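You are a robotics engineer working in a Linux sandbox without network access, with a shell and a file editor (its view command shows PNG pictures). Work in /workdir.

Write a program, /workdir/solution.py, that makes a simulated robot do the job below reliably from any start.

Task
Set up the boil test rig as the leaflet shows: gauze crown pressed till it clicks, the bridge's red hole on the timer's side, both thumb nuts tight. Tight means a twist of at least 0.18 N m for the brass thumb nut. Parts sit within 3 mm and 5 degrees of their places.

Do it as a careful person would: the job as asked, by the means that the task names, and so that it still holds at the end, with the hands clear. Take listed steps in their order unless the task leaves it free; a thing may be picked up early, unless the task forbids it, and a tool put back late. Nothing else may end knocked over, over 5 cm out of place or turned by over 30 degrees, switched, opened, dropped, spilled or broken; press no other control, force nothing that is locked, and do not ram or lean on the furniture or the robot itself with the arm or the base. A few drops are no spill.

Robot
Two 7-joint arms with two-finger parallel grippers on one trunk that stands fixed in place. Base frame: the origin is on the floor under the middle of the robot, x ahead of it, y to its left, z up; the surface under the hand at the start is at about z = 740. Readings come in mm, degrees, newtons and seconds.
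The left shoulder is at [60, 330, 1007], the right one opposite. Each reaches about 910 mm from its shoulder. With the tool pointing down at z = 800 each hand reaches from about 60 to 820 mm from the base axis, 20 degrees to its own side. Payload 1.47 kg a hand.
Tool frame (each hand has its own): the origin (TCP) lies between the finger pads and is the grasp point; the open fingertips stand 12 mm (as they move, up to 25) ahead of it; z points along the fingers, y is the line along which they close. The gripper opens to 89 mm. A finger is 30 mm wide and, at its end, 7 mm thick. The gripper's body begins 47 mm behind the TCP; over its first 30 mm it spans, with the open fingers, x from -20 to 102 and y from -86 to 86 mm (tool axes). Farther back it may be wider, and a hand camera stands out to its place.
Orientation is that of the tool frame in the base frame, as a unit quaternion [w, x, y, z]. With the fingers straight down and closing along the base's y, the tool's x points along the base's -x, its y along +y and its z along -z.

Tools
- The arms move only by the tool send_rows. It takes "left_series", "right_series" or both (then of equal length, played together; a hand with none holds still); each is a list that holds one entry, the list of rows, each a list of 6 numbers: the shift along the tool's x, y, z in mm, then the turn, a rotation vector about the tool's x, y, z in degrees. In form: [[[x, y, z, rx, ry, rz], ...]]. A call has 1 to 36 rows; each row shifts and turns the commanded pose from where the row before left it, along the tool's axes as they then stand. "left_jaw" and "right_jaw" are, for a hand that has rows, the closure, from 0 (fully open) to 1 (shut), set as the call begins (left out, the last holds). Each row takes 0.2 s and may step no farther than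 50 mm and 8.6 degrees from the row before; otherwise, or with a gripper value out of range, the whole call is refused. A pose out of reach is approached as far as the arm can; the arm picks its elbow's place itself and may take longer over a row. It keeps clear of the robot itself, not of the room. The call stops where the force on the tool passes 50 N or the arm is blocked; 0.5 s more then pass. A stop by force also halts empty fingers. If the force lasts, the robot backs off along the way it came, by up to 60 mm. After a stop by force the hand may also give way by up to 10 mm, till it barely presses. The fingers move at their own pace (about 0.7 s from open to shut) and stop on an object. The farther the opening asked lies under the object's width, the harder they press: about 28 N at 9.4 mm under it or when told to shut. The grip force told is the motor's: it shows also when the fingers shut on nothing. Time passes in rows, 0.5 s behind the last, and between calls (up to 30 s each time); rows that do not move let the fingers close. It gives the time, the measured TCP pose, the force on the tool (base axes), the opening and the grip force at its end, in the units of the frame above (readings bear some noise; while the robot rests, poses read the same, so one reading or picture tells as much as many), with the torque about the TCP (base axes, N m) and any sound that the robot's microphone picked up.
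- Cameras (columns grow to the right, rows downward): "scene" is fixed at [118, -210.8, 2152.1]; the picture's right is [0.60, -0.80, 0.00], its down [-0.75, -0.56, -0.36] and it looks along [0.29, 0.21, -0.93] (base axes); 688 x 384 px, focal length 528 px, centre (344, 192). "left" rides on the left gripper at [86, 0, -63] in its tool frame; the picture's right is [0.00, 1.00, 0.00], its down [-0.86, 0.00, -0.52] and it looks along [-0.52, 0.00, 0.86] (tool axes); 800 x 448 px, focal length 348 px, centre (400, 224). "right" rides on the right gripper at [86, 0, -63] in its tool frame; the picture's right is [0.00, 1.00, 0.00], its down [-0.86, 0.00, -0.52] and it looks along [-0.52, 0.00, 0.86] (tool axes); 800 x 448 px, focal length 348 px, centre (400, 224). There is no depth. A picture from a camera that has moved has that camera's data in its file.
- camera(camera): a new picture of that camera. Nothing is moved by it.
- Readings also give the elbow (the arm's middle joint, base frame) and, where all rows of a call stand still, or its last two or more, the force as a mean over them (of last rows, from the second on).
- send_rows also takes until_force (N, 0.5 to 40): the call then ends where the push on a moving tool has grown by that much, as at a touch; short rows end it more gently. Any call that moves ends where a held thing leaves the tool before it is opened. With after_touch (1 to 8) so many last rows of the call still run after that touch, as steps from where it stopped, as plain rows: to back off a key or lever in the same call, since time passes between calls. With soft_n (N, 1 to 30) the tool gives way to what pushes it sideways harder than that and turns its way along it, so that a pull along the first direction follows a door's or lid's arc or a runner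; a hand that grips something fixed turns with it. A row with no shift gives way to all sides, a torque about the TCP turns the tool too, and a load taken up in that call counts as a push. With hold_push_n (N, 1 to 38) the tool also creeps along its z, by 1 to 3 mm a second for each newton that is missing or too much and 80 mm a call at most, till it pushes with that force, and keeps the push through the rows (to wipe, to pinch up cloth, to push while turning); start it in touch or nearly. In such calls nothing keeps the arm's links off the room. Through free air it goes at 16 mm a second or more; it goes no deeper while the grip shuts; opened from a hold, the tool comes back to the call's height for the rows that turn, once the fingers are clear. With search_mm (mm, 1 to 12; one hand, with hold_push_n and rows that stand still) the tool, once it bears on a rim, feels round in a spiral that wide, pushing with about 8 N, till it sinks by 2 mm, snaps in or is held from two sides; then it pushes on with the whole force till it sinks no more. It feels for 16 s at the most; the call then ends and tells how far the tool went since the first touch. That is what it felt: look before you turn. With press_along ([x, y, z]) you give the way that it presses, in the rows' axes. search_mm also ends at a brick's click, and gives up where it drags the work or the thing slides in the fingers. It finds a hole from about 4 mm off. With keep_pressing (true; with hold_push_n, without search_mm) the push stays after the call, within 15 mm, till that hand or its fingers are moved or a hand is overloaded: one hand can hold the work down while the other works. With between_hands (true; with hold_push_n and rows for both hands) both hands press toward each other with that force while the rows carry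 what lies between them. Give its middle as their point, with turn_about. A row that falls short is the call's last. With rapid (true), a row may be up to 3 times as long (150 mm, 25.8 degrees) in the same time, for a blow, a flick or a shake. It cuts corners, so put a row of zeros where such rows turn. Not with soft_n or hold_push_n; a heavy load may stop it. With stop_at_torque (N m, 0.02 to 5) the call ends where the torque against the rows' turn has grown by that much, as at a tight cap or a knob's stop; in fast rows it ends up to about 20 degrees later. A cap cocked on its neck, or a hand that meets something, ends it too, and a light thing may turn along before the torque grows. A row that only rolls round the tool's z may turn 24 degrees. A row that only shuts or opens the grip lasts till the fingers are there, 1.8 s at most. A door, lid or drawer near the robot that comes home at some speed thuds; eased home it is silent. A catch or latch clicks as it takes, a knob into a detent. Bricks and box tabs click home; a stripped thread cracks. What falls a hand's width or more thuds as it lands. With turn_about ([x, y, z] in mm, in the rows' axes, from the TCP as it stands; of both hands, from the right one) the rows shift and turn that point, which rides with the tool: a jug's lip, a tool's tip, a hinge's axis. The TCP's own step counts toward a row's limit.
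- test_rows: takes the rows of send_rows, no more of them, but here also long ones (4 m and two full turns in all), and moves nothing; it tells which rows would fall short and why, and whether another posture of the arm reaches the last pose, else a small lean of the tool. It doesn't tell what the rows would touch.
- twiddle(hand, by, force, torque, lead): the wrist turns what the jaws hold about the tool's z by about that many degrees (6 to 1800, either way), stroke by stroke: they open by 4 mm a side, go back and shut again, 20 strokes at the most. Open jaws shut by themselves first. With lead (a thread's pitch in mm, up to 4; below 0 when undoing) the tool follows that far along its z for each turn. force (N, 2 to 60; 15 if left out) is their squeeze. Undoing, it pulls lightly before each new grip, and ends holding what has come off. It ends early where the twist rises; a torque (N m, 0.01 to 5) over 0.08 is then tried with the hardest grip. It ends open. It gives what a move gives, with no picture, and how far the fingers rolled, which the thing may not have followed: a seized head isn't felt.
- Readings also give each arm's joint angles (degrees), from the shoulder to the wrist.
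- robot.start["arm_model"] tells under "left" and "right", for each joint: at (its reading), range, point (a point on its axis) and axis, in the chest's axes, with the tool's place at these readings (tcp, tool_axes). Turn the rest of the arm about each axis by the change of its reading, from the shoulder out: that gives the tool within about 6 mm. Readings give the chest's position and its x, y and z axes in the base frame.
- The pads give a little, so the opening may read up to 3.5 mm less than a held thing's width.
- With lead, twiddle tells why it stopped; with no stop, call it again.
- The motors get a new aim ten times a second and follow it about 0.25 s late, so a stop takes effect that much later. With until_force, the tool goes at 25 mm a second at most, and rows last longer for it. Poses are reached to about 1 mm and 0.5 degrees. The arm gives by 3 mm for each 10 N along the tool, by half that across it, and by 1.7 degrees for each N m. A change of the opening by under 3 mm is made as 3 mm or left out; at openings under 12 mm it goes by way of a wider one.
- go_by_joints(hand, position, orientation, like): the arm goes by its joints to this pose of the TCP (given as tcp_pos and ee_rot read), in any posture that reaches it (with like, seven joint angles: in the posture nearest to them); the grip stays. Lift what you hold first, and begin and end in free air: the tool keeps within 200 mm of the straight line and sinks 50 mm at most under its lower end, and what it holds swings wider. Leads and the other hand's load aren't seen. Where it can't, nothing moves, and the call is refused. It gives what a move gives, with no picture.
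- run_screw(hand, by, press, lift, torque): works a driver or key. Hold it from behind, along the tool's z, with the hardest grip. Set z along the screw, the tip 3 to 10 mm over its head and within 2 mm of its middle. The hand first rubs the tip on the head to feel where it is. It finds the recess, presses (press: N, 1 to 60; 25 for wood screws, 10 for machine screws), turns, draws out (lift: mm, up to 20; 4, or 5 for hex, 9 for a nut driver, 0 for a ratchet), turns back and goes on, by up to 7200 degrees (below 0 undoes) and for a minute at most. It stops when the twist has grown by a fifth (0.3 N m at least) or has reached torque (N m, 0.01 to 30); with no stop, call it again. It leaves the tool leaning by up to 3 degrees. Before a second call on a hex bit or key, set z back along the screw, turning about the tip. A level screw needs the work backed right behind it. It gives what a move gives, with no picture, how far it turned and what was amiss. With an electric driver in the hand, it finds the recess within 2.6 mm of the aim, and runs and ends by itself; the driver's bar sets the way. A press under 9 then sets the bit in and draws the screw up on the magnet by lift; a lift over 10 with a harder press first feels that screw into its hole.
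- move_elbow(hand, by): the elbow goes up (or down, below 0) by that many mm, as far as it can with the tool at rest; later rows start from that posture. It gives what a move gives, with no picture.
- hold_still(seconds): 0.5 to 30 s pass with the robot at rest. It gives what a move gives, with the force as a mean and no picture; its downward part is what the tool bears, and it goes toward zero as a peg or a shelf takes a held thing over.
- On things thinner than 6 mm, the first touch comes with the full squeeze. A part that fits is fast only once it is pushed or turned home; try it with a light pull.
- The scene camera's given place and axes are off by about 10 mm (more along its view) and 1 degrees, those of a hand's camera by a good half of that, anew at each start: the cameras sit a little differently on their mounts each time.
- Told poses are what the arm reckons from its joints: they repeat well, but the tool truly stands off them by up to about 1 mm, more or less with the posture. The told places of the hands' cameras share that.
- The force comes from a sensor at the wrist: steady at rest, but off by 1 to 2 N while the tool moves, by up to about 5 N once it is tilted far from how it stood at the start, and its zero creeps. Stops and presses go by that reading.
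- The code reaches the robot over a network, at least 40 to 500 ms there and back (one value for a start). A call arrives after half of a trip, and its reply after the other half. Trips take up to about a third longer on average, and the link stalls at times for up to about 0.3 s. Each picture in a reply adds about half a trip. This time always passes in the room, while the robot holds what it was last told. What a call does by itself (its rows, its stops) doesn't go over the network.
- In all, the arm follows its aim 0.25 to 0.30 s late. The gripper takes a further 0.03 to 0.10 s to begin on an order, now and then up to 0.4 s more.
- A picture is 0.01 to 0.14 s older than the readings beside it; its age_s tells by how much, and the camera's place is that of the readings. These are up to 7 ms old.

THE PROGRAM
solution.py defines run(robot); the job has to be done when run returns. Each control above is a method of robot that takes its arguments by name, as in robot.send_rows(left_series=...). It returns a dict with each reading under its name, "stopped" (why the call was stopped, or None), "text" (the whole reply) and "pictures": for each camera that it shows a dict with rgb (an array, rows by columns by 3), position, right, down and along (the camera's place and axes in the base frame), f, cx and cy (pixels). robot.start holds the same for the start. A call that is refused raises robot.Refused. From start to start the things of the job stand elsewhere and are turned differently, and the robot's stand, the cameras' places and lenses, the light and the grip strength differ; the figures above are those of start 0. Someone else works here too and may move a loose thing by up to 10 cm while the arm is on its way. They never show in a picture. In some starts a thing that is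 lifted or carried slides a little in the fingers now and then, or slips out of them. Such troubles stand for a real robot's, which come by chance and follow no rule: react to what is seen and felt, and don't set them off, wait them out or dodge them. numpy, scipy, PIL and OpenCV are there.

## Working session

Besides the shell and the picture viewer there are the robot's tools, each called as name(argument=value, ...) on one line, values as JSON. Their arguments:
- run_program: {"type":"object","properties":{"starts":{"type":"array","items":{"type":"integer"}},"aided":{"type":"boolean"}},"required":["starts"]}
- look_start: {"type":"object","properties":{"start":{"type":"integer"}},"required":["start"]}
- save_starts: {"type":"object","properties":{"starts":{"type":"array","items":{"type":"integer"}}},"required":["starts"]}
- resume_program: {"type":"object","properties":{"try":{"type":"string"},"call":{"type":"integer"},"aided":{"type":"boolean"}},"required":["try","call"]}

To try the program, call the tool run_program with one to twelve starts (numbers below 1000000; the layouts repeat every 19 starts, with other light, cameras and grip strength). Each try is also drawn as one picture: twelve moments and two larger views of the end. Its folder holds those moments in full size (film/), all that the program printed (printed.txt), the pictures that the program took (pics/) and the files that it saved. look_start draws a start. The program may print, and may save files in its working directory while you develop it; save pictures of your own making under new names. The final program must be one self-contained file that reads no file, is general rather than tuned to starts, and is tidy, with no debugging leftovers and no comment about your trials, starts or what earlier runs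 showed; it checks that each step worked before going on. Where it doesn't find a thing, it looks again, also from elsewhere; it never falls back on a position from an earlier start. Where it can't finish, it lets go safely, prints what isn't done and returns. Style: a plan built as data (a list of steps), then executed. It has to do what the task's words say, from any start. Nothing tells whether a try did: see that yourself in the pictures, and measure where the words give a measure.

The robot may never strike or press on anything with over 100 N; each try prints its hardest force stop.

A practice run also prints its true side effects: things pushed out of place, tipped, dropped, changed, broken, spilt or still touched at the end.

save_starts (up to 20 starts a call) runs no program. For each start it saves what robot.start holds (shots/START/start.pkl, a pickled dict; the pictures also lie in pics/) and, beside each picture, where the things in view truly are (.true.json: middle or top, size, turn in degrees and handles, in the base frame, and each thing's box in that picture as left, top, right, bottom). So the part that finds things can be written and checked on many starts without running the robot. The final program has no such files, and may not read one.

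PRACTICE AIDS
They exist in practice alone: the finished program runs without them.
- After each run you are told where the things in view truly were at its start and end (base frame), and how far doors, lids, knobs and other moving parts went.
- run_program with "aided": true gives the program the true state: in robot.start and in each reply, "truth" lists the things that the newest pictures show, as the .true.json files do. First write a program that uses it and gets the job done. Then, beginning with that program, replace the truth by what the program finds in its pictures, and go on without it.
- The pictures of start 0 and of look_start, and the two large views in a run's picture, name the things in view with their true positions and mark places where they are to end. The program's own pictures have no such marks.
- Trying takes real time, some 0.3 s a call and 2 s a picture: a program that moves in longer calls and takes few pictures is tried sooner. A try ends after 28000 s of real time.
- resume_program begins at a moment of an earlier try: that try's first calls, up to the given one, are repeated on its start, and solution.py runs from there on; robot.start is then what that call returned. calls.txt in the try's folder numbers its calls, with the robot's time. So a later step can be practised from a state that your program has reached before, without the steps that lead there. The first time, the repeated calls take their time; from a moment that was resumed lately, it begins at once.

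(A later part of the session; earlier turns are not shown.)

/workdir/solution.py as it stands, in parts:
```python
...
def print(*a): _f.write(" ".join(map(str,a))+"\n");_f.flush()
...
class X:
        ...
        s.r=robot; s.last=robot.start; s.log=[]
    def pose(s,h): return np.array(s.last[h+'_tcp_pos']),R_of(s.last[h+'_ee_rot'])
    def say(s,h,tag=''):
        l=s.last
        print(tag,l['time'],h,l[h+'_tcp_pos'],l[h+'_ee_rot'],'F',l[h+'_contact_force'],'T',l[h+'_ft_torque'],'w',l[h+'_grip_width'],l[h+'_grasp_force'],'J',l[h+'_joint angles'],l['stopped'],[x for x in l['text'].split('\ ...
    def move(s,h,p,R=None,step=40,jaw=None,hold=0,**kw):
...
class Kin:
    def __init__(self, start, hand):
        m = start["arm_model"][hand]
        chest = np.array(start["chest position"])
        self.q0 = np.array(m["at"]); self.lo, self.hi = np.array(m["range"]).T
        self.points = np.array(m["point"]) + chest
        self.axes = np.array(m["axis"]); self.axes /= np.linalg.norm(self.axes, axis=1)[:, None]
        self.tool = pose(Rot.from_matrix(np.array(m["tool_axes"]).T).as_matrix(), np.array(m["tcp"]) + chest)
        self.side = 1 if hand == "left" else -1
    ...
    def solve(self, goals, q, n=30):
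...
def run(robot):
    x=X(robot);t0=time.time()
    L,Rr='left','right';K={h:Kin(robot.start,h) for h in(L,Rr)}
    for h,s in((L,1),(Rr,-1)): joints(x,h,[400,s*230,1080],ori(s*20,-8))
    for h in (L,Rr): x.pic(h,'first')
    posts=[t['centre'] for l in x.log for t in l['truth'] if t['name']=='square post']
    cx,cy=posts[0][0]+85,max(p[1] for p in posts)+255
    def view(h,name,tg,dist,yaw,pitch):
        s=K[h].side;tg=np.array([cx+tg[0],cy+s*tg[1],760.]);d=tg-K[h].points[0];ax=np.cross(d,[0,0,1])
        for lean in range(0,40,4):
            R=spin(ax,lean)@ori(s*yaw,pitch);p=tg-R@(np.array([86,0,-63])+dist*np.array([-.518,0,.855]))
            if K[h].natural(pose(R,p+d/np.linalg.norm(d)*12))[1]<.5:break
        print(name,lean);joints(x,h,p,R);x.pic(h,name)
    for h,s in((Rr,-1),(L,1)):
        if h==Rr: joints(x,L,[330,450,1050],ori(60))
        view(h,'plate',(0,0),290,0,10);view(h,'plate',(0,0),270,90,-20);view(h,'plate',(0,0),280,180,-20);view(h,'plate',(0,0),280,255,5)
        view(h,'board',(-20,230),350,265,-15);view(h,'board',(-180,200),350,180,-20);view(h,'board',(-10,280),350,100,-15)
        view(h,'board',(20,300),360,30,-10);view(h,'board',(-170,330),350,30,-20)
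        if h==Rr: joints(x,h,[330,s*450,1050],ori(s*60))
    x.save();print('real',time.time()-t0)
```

View /tmp/a.png

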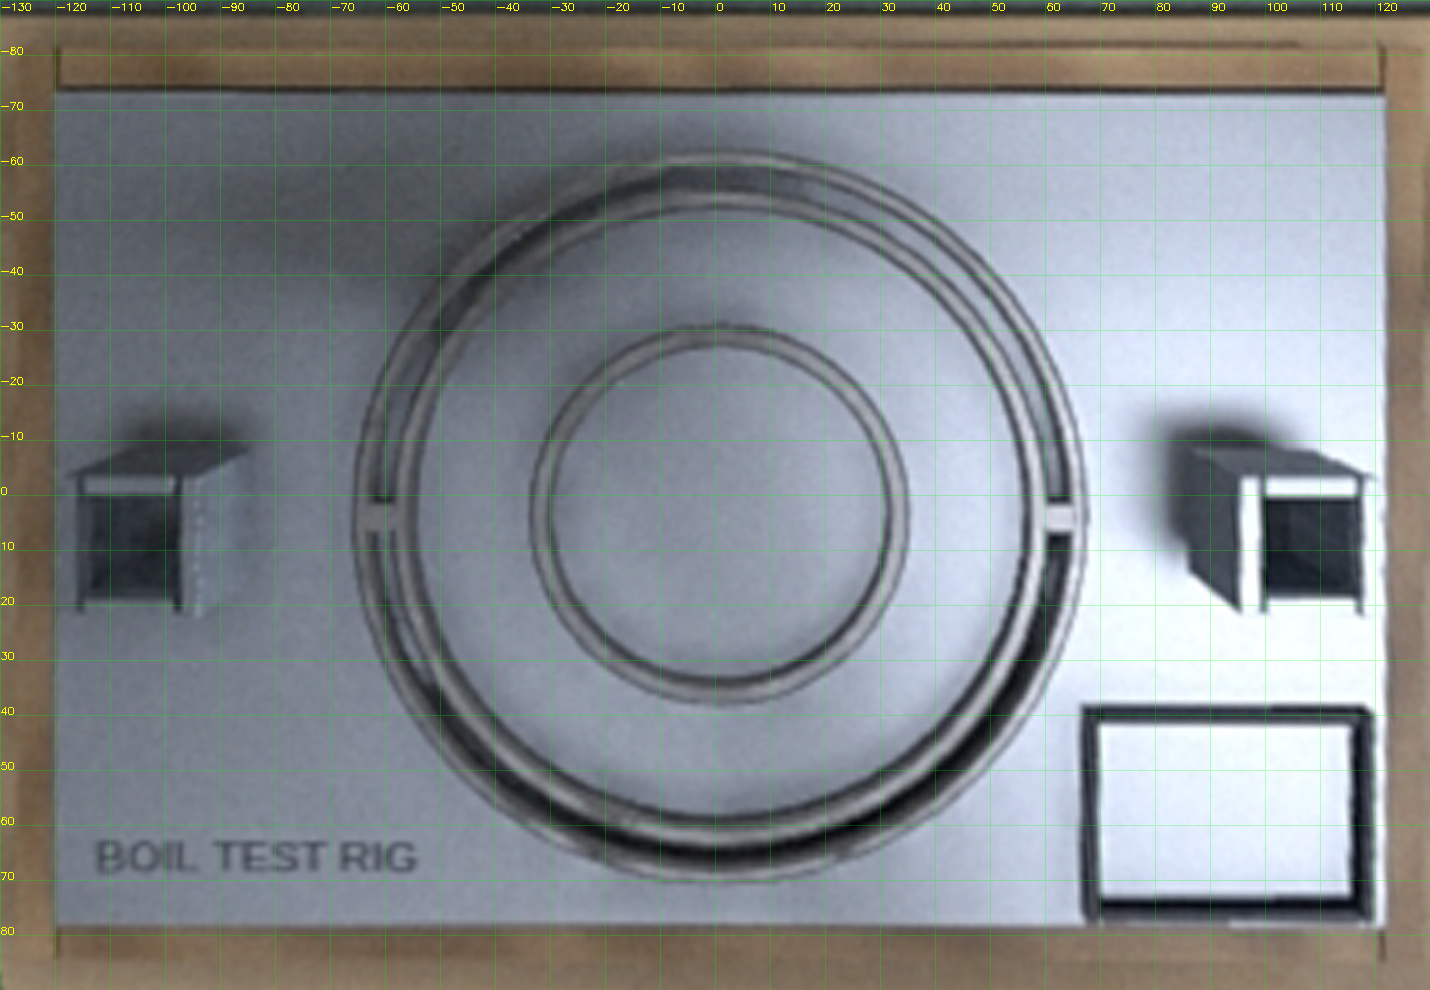

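```bash
mkdir -p /workdir/src; cd /workdir
cat > src/10_geometry.py <<'E'
"""Sets up the boil test rig, part by part, in the order of the leaflet.

The hand cameras find each part by fitting a model of its edges to the pictures. Each step of PLAN
picks a grip that suits both where the part lies and where it goes, measures the part in the hand,
feels it into its seat and checks the result. Lengths are in mm, angles in degrees, poses are 4x4.
"""
from dataclasses import dataclass

import cv2
import numpy as np
from scipy.ndimage import maximum_filter
from scipy.spatial import cKDTree
from scipy.spatial.transform import Rotation

X, Y, Z = np.eye(3)


# ---------------------------------------------------------------- geometry

def unit(v):
    return v / np.maximum(np.linalg.norm(v, axis=-1, keepdims=True), 1e-9)


def spin(axis, degrees):
    """Rotation about an axis, by one angle or by each of many."""
    k = np.cross(np.eye(3), unit(np.asarray(axis, float)))
    a = np.radians(np.asarray(degrees, float))[..., None, None]
    return np.eye(3) + np.sin(a) * k + (1 - np.cos(a)) * (k @ k)


def turn_by(vector):
    return Rotation.from_rotvec(vector, degrees=True).as_matrix()


def turn_of(R):
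    return Rotation.from_matrix(R).as_rotvec(degrees=True)


def turn_onto(a, b):
    """The smallest rotation that takes direction a onto direction b."""
    axis = np.cross(a, b)
    return spin(axis if np.linalg.norm(axis) > 1e-6 else np.cross(a, [.6, .8, 0]), angle(a, b))


def angle(a, b):
    return np.degrees(np.arccos(np.clip(np.sum(unit(a) * unit(b), -1), -1, 1)))


def pose(R=np.eye(3), p=(0, 0, 0)):
    R, p = np.asarray(R, float), np.asarray(p, float)
    T = np.zeros(np.broadcast_shapes(R.shape[:-2], p.shape[:-1]) + (4, 4))
    T[..., :3, :3], T[..., :3, 3], T[..., 3, 3] = R, p, 1
    return T


def shift(p):
    return pose(p=p)


def swing(R, point):
    """The motion that turns by R about a point."""
    return pose(R, point - R @ point)


def inverse(T):
    return np.linalg.inv(T)


def carry(T, points):
    return np.asarray(points) @ T[:3, :3].T + T[:3, 3]


def blend(A, B, share):
    """The pose that lies a share of the way from A to B."""
    turn = turn_of(B[:3, :3] @ A[:3, :3].T)
    return pose(turn_by(turn * share) @ A[:3, :3], A[:3, 3] + share * (B[:3, 3] - A[:3, 3]))


def apart(A, B):
    """Distance and angle between two poses."""
    return np.linalg.norm(A[:3, 3] - B[:3, 3]), np.linalg.norm(turn_of(A[:3, :3].T @ B[:3, :3]))


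def spaced(a, b, gap):
    """Points from a to b, about a gap apart, that leave out the ends."""
    a, b = np.asarray(a, float), np.asarray(b, float)
    n = max(1, round(np.linalg.norm(b - a) / gap))
    return a + np.multiply.outer((np.arange(n) + .5) / n, b - a)


def through_boxes(start, ray, boxes):
    """Whether each stretch from start to start + ray passes through one of the boxes."""
    ray = np.where(np.abs(ray) < 1e-9, 1e-9, ray)
    t = (boxes[:, :, None] - start) / ray
    return (np.maximum(t.min(1).max(-1), 0) < np.minimum(t.max(1).min(-1), 1)).any(0)


def outside_boxes(points, boxes):
    """Distance of each point from each box, below zero inside."""
    d = np.maximum(boxes[:, None, 0] - points, points - boxes[:, None, 1])
    return np.linalg.norm(np.maximum(d, 0), axis=-1) + np.minimum(d.max(-1), 0)


E
cat > src/20_shapes.py <<'E'
# ---------------------------------------------------------------- shapes

class Shape:
    """A rigid thing: edges to match, faces that hide them, and skin points with their colours."""

    def __init__(self, gap=2.0, span=180.0):
        self.gap, self.span = gap, span
        self.edges = np.zeros((0, 7))     # point, direction, thickness of a wire
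        self.walls = np.zeros((0, 4))     # radius, height, slope and thickness of round outlines
        self.cones = np.zeros((0, 4))     # faces round z, from (r, z) to (r, z)
        self.boxes = np.zeros((0, 2, 3))
        self.skin = np.zeros((0, 3))
        self.paint = np.zeros(0, "U8")

    @property
    def middle(self):
        return (self.skin.min(0) + self.skin.max(0)) / 2

    @property
    def radius(self):
        return np.linalg.norm(self.skin - self.middle, axis=1).max()

    def edge(self, points, directions, thick=0.0):
        directions = np.broadcast_to(unit(np.asarray(directions, float)), points.shape)
        self.edges = np.vstack([self.edges, np.c_[points, directions, np.full(len(points), thick)]])
        return self.cover(points, "") if thick else self

    def cover(self, points, colour):
        self.skin = np.vstack([self.skin, points])
        self.paint = np.r_[self.paint, np.full(len(points), colour)]
        return self

    def line(self, *corners, thick=0.0):
        for a, b in zip(corners, corners[1:]):
            self.edge(spaced(a, b, self.gap), np.subtract(b, a), thick)
        return self

    def frame(self, x0, y0, x1, y1, z):
        return self.line((x0, y0, z), (x1, y0, z), (x1, y1, z), (x0, y1, z), (x0, y0, z))

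    def spokes(self, r, gap):
        a = spaced(-self.span, self.span, min(np.degrees(gap / max(r, .1)), 30))
        return np.c_[np.cos(np.radians(a)), np.sin(np.radians(a)), 0 * a]

    def ring(self, r, z, at=(0, 0), thick=0.0):
        out = self.spokes(r, self.gap)
        return self.edge(r * out + (*at, z), np.cross(Z, out), thick)

    def spot(self, r0, r1, z, colour, at=(0, 0)):
        for r in spaced(r0, r1, 3):
            self.cover(r * self.spokes(r, 3) + (*at, z), colour)
        return self

    def lathe(self, *profile, colour=""):
        """Faces round z. The profile runs up the outside; a third number 0 marks a faint corner."""
        for (r0, z0, *_), (r1, z1, *_) in zip(profile, profile[1:]):
            self.cones = np.vstack([self.cones, (r0, z0, r1, z1 + .01 * (z0 == z1))])
            for r, z in np.vstack([spaced((r0, z0), (r1, z1), 3), (r0, z0), (r1, z1)]):
                self.cover(r * self.spokes(r, 3) + z * Z, colour if (r, z) not in ((r0, z0), (r1, z1)) else "")
            if z1 - z0 > 3:
                self.walls = np.vstack([self.walls] + [
                    (r, z, (r1 - r0) / (z1 - z0), 0) for r, z in spaced((r0, z0), (r1, z1), self.gap)])
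        for r, z, *faint in profile:
            if r and not faint:
                self.ring(r, z)
        return self

    def block(self, lo, hi, colour="", edges=True):
        box = np.array([lo, hi], float)
        self.boxes = np.vstack([self.boxes, box[None]])
        axes = [np.linspace(a, b, int((b - a) / (1.5 * self.gap)) + 2) for a, b in box.T]
        grid = np.stack(np.meshgrid(*axes), -1).reshape(-1, 3)
        faces = (grid[:, None] == box).sum((1, 2))
        self.cover(grid[faces == 1], colour).cover(grid[faces > 1], "")
        if edges:
            for z in box[:, 2]:
                self.frame(*box[0, :2], *box[1, :2], z)
            for x in box[:, 0]:
                for y in box[:, 1]:
                    self.line((x, y, lo[2]), (x, y, hi[2]))
        return self

    def well(self, at, inner, wall, z0, z1):
        """Four walls round a rectangular opening."""
        at, inner = np.array(at, float), np.array(inner, float) / 2
        a, b, c, d = at - inner - wall, at - inner, at + inner, at + inner + wall
        for lo, hi in ((a, (b[0], d[1])), ((c[0], a[1]), d), (a, (d[0], b[1])), ((a[0], c[1]), d)):
            self.block((*lo, z0), (*hi, z1), edges=False)
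        return self.frame(*b, *c, z1).frame(*a, *d, z1).frame(*a, *d, z0)

    def outline(self, eye):
        """The edges together with the outlines of the round faces, as seen from a point."""
        r, z, slope, thick = self.walls.T
        cos = (r + slope * (eye[2] - z)) / max(np.hypot(*eye[:2]), 1e-6)
        rows = [self.edges]
        for side in (1, -1):
            a = np.arctan2(eye[1], eye[0]) + side * np.arccos(np.clip(cos, -1, 1))
            out = np.c_[np.cos(a), np.sin(a), 0 * a]
            real = (np.abs(cos) < .95) & (out[:, 0] >= np.cos(np.radians(self.span)))
            rows.append(np.c_[r[:, None] * out + np.outer(z, Z), unit(slope[:, None] * out + Z), thick][real])
        return np.vstack(rows)

    def hides(self, points, eye):
        """Which points the shape hides from an eye; all in the shape's own frame."""
        ray = eye - points
        start = points + 1.5 * unit(ray)
        hidden = through_boxes(start, ray, self.boxes + [[.05], [-.05]])
        r0, z0, r1, z1 = self.cones.T[:, :, None]
        slope = (r1 - r0) / (z1 - z0)
        r, dr = r0 + slope * (start[:, 2] - z0) - .05, slope * ray[:, 2]
        a = (ray[:, :2] ** 2).sum(1) - dr ** 2 + 1e-9
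        b = (start[:, :2] * ray[:, :2]).sum(1) - r * dr
        square = b * b - a * ((start[:, :2] ** 2).sum(1) - r ** 2)
        for sign in (1, -1):
            t = (sign * np.sqrt(np.abs(square)) - b) / a
            z = start[:, 2] + t * ray[:, 2]
            within = start[:, 0] + t * ray[:, 0] >= np.abs(r + t * dr) * np.cos(np.radians(self.span)) - .01
            hidden |= ((square > 0) & (t > 0) & (t < 1) & ((z - z0) * (z - z1) < 0) & within).any(0)
        return hidden


E
cat > src/25_models.py <<'E'
SOCKET_Y, SOCKET_TOP, RED_Y, FRAME_AT = 95.0, 26.0, -46.0, (-55.0, -92.0)
BOARD_Z, BENCH_Z, BOARD = -10.0, -22.0, (-230.0, -380.0, 85.0, 380.0)


def plate_shape():
    """The base plate. Its frame is the rig's: z = 0 on its face, the timer's side towards -y."""
    s = Shape(gap=3).block((-75, -120, -10), (75, 120, 0), "grey", edges=False).frame(-75, -120, 75, 120, 0)
    for r0, r1, h in ((30, 33.5, 4), (55.5, 58.5, 6), (62.5, 65.5, 6)):
        s.lathe((r1, 0), (r1, h), (r0, h), (r0, 0))
    for y in (SOCKET_Y, -SOCKET_Y):
        s.well((0, y), (16, 16), 3, 0, SOCKET_TOP)
    return s.well(FRAME_AT, (32, 46), 3, 0, 3)


def stand_shape():
    s = Shape(gap=3)
    for z in np.linspace(.6, 62.4, 6):
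        s.ring(36, z, thick=1.1)
    for x in (-15.5, 15.5):
        s.line((x, -32, 56.5), (x, 32, 56.5), thick=2)
    return s


def pot_shape():
    s = Shape().lathe((0, 0), (33.5, 0), (31, 51, 0), (31, 58), (28.5, 58), (28.5, 51, 0), (31, 2, 0), (0, 2),
                      colour="grey")
    return s.line((32, 0, 44), (48, 0, 39), (48, 0, 25), (33, 0, 15), thick=2.6)


def screen_shape():
    s = Shape(gap=3, span=85.7).lathe((60, 0, 0), (60, 84, 0)).ring(60, 84, thick=1.2).ring(60, 0)
    for out in spin(Z, [-s.span, s.span]) @ X:
        s.line(60 * out, 60 * out + 84 * Z, thick=1.0)
    return s


def post_shape():
    return Shape().block((-7, -7, 0), (7, 7, 140), "black").lathe((4, 140, 0), (4, 158), (0, 158))


def bridge_shape():
    s = Shape().block((-15, -110, 0), (15, 110, 10))
    for y in (SOCKET_Y, -SOCKET_Y):
        s.ring(5, 10, (0, y))
    for y, colour in ((0, "blue"), (RED_Y, "red")):
        s.ring(11.5, 10, (0, y)).ring(2.8, 10, (0, y)).spot(4, 10, 10, colour, (0, y))
    return s


def thermometer_shape(length, colour):
    s = Shape().lathe((0, length - 11), (17, length - 11), (17, length), (14.5, length), colour=colour)
    s.lathe((14.5, length, 0), (0, length)).lathe((0, length - 16), (5.5, length - 16), (5.5, length - 11, 0))
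    return s.line((0, 0, 0), (0, 0, length - 16), thick=3.8)


def timer_shape():
    return Shape().block((-15, -22, 0), (15, 22, 18), "yellow").frame(0, -17, 12, 17, 18)


SHAPES = {
    "plate": plate_shape(),
    "pad": Shape().lathe((0, 0), (29, 0), (29, 12), (25.5, 12), (25.5, 9), (0, 9), colour="cream"),
    "cup": Shape().lathe((0, 0), (24.8, 0), (24.8, 17), (22.5, 17), (22.5, 2), (0, 2), colour="blue")
                  .ring(25.5, 10, thick=2),
    "wick": Shape().lathe((0, 0), (21.5, 0), (21.5, 21), (0, 21), colour="black"),
    "crown": Shape().lathe((26.5, 0), (26.5, 15), colour="").lathe((26.5, 15, 0), (26, 16, 0), (15, 16), colour="brown")
                    .lathe((15, 16, 0), (0, 16)),
    "stand": stand_shape(),
    "pot": pot_shape(),
    "lid": Shape().lathe((0, 0), (28, 0), (28, 6, 0), (32, 6, 0), (32, 8), (8, 8, 0), colour="grey")
                  .lathe((8, 8), (8.3, 24), (5, 24), (5, 0, 0), colour="brown"),
    "screen": screen_shape(),
    "post": post_shape(),
    "bridge": bridge_shape(),
    "nut": Shape().lathe((0, 4), (15, 4), (15, 15), (4.5, 15), (4.5, 0, 0), colour="brass"),
    "blue": thermometer_shape(94, "blue"),
    "red": thermometer_shape(116, "red"),
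    "timer": timer_shape(),
}


def finger_reach(width):
    """How far the fingertips stand ahead of the TCP; they swing on links."""
    return np.sqrt(55 ** 2 - (width / 2 - 9) ** 2) - 30


def gripper_boxes(width):
    """The hand as boxes in the tool frame; the first two are the pads."""
    h, t = width / 2, finger_reach(width)
    finger = np.array([((-16, h, t - 39), (16, h + 7, t)), ((-8, h + 6, t - 40), (8, h + 13, t - 9)),
                       ((-15, h + 1, t - 52), (15, h + 20, t - 37)), ((-15, max(h - 12, 5), -52), (15, h + 29, t - 46)),
                       ((-8, 0, -90), (8, min(h + 50, 86), t - 57))])
    other = np.sort(finger * (1, -1, 1), axis=1)
    body = [((-26, -52, -90), (31, 52, -46)), ((-39, -52, -160), (39, 52, -90)), ((-61, -20, -121), (-25, 20, -79)),
            ((68, -17, -98), (108, 17, -57)), ((30, -7, -128), (80, 7, -80)), ((-48, -48, -290), (48, 48, -150))]
    return np.vstack([np.stack([finger, other], 1).reshape(-1, 2, 3), body])


E
cat > src/30_vision.py <<'E'
# ---------------------------------------------------------------- vision

def sample(image, uv):
    """Image values at pixel positions of any layout."""
    flat = np.ascontiguousarray(uv, np.float32).reshape(-1, 2)
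    flat = np.vstack([flat, np.zeros((-len(flat) % 1024, 2), np.float32)]).reshape(-1, 1024, 2)
    if not len(flat):
        return np.zeros(uv.shape[:-1] + image.shape[2:], image.dtype)
    values = cv2.remap(image, flat, None, cv2.INTER_LINEAR).reshape(-1, *image.shape[2:])
    return values[:uv.size // 2].reshape(uv.shape[:-1] + image.shape[2:])


class Camera:
    """What has been learnt about a hand camera: how it sits on its mount, and its colour cast."""

    def __init__(self):
        self.mount = np.eye(4)
        self.wood = None


class View:
    """One picture from a hand camera."""

    def __init__(self, picture, camera, tool, width):
        axes = np.c_[picture["right"], picture["down"], picture["along"]]
        self.told = pose(Rotation.from_matrix(axes).as_matrix(), picture["position"])
        self.camera, self.tool, self.width = camera, tool, width
        self.f, self.centre = picture["f"], np.array([picture["cx"], picture["cy"]]) - .5
        self.rgb = np.ascontiguousarray(picture["rgb"][..., :3])
        self.size = np.array(self.rgb.shape[1::-1])
        self.tones = cv2.GaussianBlur(np.sqrt(self.rgb.astype(np.float32) + 8) * 20, (0, 0), .6)

    @property
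    def pose(self):
        return self.told @ self.camera.mount

    def project(self, points):
        local = carry(inverse(self.pose), points)
        return self.f * local[..., :2] / np.maximum(local[..., 2:], 1) + self.centre, local

    def sees(self, points, scene, margin=3):
        """Which points are in the picture and not behind a finger or a (shape, pose) of the scene."""
        uv, local = self.project(points)
        seen = (local[:, 2] > 20) & (uv > margin).all(1) & (uv < self.size - 1 - margin).all(1)
        eye, back = self.pose[:3, 3], inverse(self.tool)
        start = carry(back, points[seen])
        ray = carry(back, eye) - start
        fingers = gripper_boxes(self.width)[:8] + [[-.6], [.6]]
        seen[seen] = ~through_boxes(start + 1.5 * unit(ray), ray, fingers)
        for shape, T in scene:
            towards = carry(T, shape.middle) - eye
            near = seen & (np.linalg.norm(np.cross(unit(points - eye), towards), axis=1) < shape.radius)
            if near.any():
                back = inverse(T)
                seen[near] = ~shape.hides(carry(back, points[near]), carry(back, eye))
        return seen

    def edges(self, shape, T, scene=()):
        """The visible edge samples of a shape, in its own frame."""
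        edges = shape.outline(carry(inverse(T), self.pose[:3, 3]))
        return edges[self.sees(carry(T, edges[:, :3]), [(shape, T), *scene])]

    def across(self, edges, T):
        """Pixel positions of edge samples, their normals in the picture and their depths."""
        uv, local = self.project(carry(T, edges[:, :3]))
        along = self.project(carry(T, edges[:, :3] + .1 * edges[:, 3:6]))[0] - uv
        return uv, unit(along[:, ::-1] * (1, -1)), local[:, 2]

    def match(self, edges, T, reach):
        """Looks across each edge sample for a step in the picture. Gives lines and their strength."""
        uv, normal, depth = self.across(edges, T)
        steps = np.arange(-reach - 1, reach + 1.01, .5)
        half = edges[:, 6] * self.f / depth / 2
        half = np.where(half > 0, np.maximum(half, .9), 0)
        along = normal[:, None, ::-1] * (1, -1)
        response = 0
        for side in (1, -1):
            at = uv[:, None] + normal[:, None] * (steps + side * half[:, None])[..., None]
            step = sum(sign * sample(self.tones, at + sign * .6 * normal[:, None] + k * along)
                       for sign in (1, -1) for k in (-1, 1))
            response = response + np.linalg.norm(step, axis=-1) / 8
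        left, mid, right = response[:, :-2], response[:, 1:-1], response[:, 2:]
        merit = (mid >= left) * (mid > right) * mid / (mid + 10) * np.exp(-(steps[1:-1] / reach) ** 2)
        pick = np.arange(len(uv)), merit.argmax(1)
        bend = np.minimum(left[pick] + right[pick] - 2 * mid[pick], -1e-6)
        offset = steps[1:-1][pick[1]] + np.clip(.25 * (left[pick] - right[pick]) / bend, -.25, .25)
        strength = (merit[pick] > 0) * mid[pick] ** 2 / (mid[pick] ** 2 + 5 ** 2)
        return uv + offset[:, None] * normal, normal, strength, offset

    def misfit(self, points, found, normal):
        """Pixel distances of points from matched lines, and their gradients in the camera frame."""
        uv, local = self.project(points)
        slope = np.c_[normal * self.f, -((uv - self.centre) * normal).sum(1)] / np.maximum(local[:, 2:], 1)
        return ((uv - found) * normal).sum(1), slope, local


def fit(shape, T, views, scene=(), reaches=(5, 3, 2, 1.5), slack=(20, 20), steps=3):
    """Moves a pose till the shape's edges lie on those in the views.

    slack is how far (mm, degrees) the pose may be off, for all axes alike or for each of the six.
    """
    first = T
    stiff = 1 / np.repeat(slack, 6 // len(slack)).astype(float) ** 2
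    middle = shape.middle
    for reach in reaches:
        lines = [(view, edges[:, :3], *view.match(edges, T, reach)[:3])
                 for view in views for edges in [view.edges(shape, T, scene)] if len(edges)]
        for _ in range(steps):
            centre = carry(T, middle)
            gone = np.r_[centre - carry(first, middle), turn_of(T[:3, :3] @ first[:3, :3].T)]
            H, g = np.diag(stiff), stiff * gone
            for view, points, found, normal, strength in lines:
                points = carry(T, points)
                error, slope, _ = view.misfit(points, found, normal)
                slope = slope @ view.pose[:3, :3].T
                J = np.c_[slope, np.radians(np.cross(points - centre, slope))]
                weight = strength / (1 + (error / (.35 * reach)) ** 2) ** 2
                H, g = H + J.T @ (J * weight[:, None]), g + J.T @ (weight * error)
            step = -np.linalg.solve(H, g)
            T = shift(step[:3]) @ swing(turn_by(step[3:]), centre) @ T
    return T


def support(shape, T, views, scene=()):
    """The share of the visible edge samples that the views bear out, and their number."""
    good = count = 0
    for view in views:
        edges = view.edges(shape, T, scene)
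        if len(edges):
            _, _, strength, offset = view.match(edges, T, 1.5)
            good, count = good + (strength * np.exp(-(offset / .9) ** 2)).sum(), count + len(edges)
    return good / (count + 10), count


def calibrate(things, views, reaches):
    """Fits the cameras' mounts together with the poses of some (shape, pose) things."""
    cameras = list({id(view.camera): view.camera for view in views}.values())
    shapes, poses = zip(*things)
    poses, size = list(poses), 6 * (len(things) + len(cameras))
    stiff = 1 / np.r_[np.tile([30, 30, 10, .02, .02, 10], len(things)), np.tile([6] * 3 + [.6] * 3, len(cameras))] ** 2
    for reach in reaches:
        lines = [(k, view, edges[:, :3], *view.match(edges, poses[k], reach)[:3])
                 for k, shape in enumerate(shapes) for view in views
                 for edges in [view.edges(shape, poses[k])] if len(edges)]
        for _ in range(4):
            gone = [np.r_[0, 0, 0, turn_of(turn_onto(Z, T[:3, 2]))] for T in poses]
            gone += [np.r_[c.mount[:3, 3], turn_of(c.mount[:3, :3])] for c in cameras]
            H, g = np.diag(stiff), stiff * np.concatenate(gone)
            for k, view, points, found, normal, strength in lines:
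                points = carry(poses[k], points)
                error, slope, local = view.misfit(points, found, normal)
                c = len(things) + cameras.index(view.camera)
                world = slope @ view.pose[:3, :3].T
                J = np.zeros((len(error), size))
                J[:, 6 * k:6 * k + 6] = np.c_[world, np.radians(np.cross(points - poses[k][:3, 3], world))]
                J[:, 6 * c:6 * c + 6] = -np.c_[slope, np.radians(np.cross(local, slope))]
                weight = .05 * strength / (1 + (error / (.5 * reach)) ** 2) ** 2
                H, g = H + J.T @ (J * weight[:, None]), g + J.T @ (weight * error)
            step = -np.linalg.solve(H, g).reshape(-1, 6)
            poses = [shift(s[:3]) @ swing(turn_by(s[3:]), T[:3, 3]) @ T for T, s in zip(poses, step)]
            for camera, s in zip(cameras, step[len(things):]):
                camera.mount = camera.mount @ pose(turn_by(s[3:]), s[:3])
    return poses


E
cat > dev/core.py <<'E'
import glob,pickle,time,sys,os,json
for _f in sorted(glob.glob('/workdir/src/*.py')): exec(compile(open(_f).read(),_f,'exec'))
np.set_printoptions(precision=2,suppress=True,linewidth=170)
def tool_of(state,h):
    q=state[h+'_ee_rot'];return pose(Rotation.from_quat([*q[1:],q[0]]).as_matrix(),state[h+'_tcp_pos'])
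def load(path,cal=None):
    log=pickle.load(open(path,'rb'));cams={'left':Camera(),'right':Camera()}
    if cal is not None:
        for c,v in zip(cams.values(),cal): c.mount=pose(turn_by(v[3:]),v[:3])
    vs=[View(l['pic'],cams[l['hand']],tool_of(l['state'],l['hand']),l['state'][l['hand']+'_grip_width']) for l in log]
    for v,l in zip(vs,log): v.name=l['name'];v.hand=l['hand']
    return vs,cams,log
def vec(T): return np.r_[T[:3,3],turn_of(T[:3,:3])]
def overlay(view,things,box=None,sc=3,scene=(),pad=12,size=None,label=''):
    P=[]
    for shape,T in things:
        e=view.edges(shape,T,scene)
        if len(e):
            _,_,st,off=view.match(e,T,1.5);P.append(np.c_[view.project(carry(T,e[:,:3]))[0],st*np.exp(-(off/.9)**2)])
    P=np.vstack(P) if P else np.zeros((0,3))
    if box is None:
        uv=np.vstack([view.project(carry(T,s.skin))[0] for s,T in things]);c=(uv.min(0)+uv.max(0))/2;h=np.ptp(uv,axis=0).max()/2+pad
        box=(*(c-h),*(c+h))
        if size: sc=size/(2*h)
    w,h=int(round((box[2]-box[0])*sc)),int(round((box[3]-box[1])*sc))
    im=cv2.warpAffine(view.rgb[:,:,::-1].copy(),np.array([[sc,0,-box[0]*sc],[0,sc,-box[1]*sc]],float),(w,h),flags=cv2.INTER_CUBIC)
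    im=(255*(im/255.)**.75).astype('u1')
    for u,v,g in P: cv2.circle(im,(int(16*(u-box[0])*sc),int(16*(v-box[1])*sc)),12,(0,255,0) if g>.4 else (0,0,255),-1,cv2.LINE_AA,4)
    cv2.putText(im,label,(2,11),0,.4,(0,255,255),1)
    return im
def grid(ims,cols,out='/tmp/a.png'):
    h=max(i.shape[0] for i in ims);w=max(i.shape[1] for i in ims)
    ims=[np.pad(i,((0,h-i.shape[0]),(0,w-i.shape[1]),(0,0))) for i in ims]
    while len(ims)%cols: ims.append(ims[0]*0)
    cv2.imwrite(out,np.vstack([np.hstack(ims[i:i+cols]) for i in range(0,len(ims),cols)]))
NAMES={'cream heat pad':'pad','blue burner cup':'cup','black felt wick':'wick','tall mesh pot stand':'stand','tapered test pot':'pot','vented test pot lid':'lid','half windscreen':'screen','square post':'post','thermometer bridge':'bridge','blue dial thermometer':'blue','red dial thermometer':'red','yellow timer':'timer','gauze crown':'crown','brass thumb nut':'nut'}
def truths(log):
    out={}
    for l in log:
        for t in l['truth'] or []: out[(NAMES.get(t['name'],t['name']),tuple(t['centre']))]=t
    return [(k[0],t) for k,t in sorted(out.items())]
E
cat > dev/t1.py <<'E'
exec(open('dev/core.py').read())
for s in (9,1):
    vs,cams,log=load(f'survey/{s}.pkl',np.load(f'dev/cal_s{s}.npy'))
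    tr=truths(log);print([(n,t['centre']) for n,t in tr if n in('nut','post')])
    posts=[t['centre'] for n,t in tr if n=='post'];C=shift([posts[0][0]+82,max(p[1] for p in posts)+255,762])
    pv=[v for v in vs if v.name=='plate'];t=time.time()
    C=fit(SHAPES['plate'],C,pv);print(vec(C),support(SHAPES['plate'],C,pv),time.time()-t)
    C,=calibrate([(SHAPES['plate'],C)],pv,(3,2,1.5));print(vec(C),support(SHAPES['plate'],C,pv),[vec(c.mount) for c in cams.values()])
grid([overlay(vs[i],[(SHAPES['plate'],C)],(210,90,590,340),2.1) for i in (2,4,14,5)],2)
E
python3 dev/t1.py
```

```text
[('nut', [369.0, -3.0, 759.0]), ('post', [480.0, -425.0, 831.0]), ('post', [480.0, -355.0, 831.0])]
[ 562.87 -100.31  761.8     0.19   -0.25   -0.05] (np.float64(0.4789568643930706), 11377) 0.5152180194854736
[ 563.08 -100.36  762.05    0.     -0.      0.44] (np.float64(0.4950055313093062), 11381) [array([ 2.93, -0.87, -9.26, -0.13, -0.18,  0.06]), array([-0.11, -0.68,  0.15, -0.09,  0.01, -0.19])]
[('nut', [400.0, 81.0, 759.0]), ('nut', [438.0, 364.0, 759.0]), ('post', [530.0, -225.0, 831.0]), ('post', [530.0, -155.0, 831.0])]
[612.48  99.75 761.4    0.03  -0.83   0.38] (np.float64(0.4279509154328961), 11432) 0.5014078617095947
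[612.84  99.63 761.03   0.    -0.     0.26] (np.float64(0.42989320606708814), 11448) [array([-1.02,  3.34,  5.83,  0.09, -0.36, -0.17]), array([-5.07, -0.99, -6.98,  0.44, -0.01,  0.29])]
```

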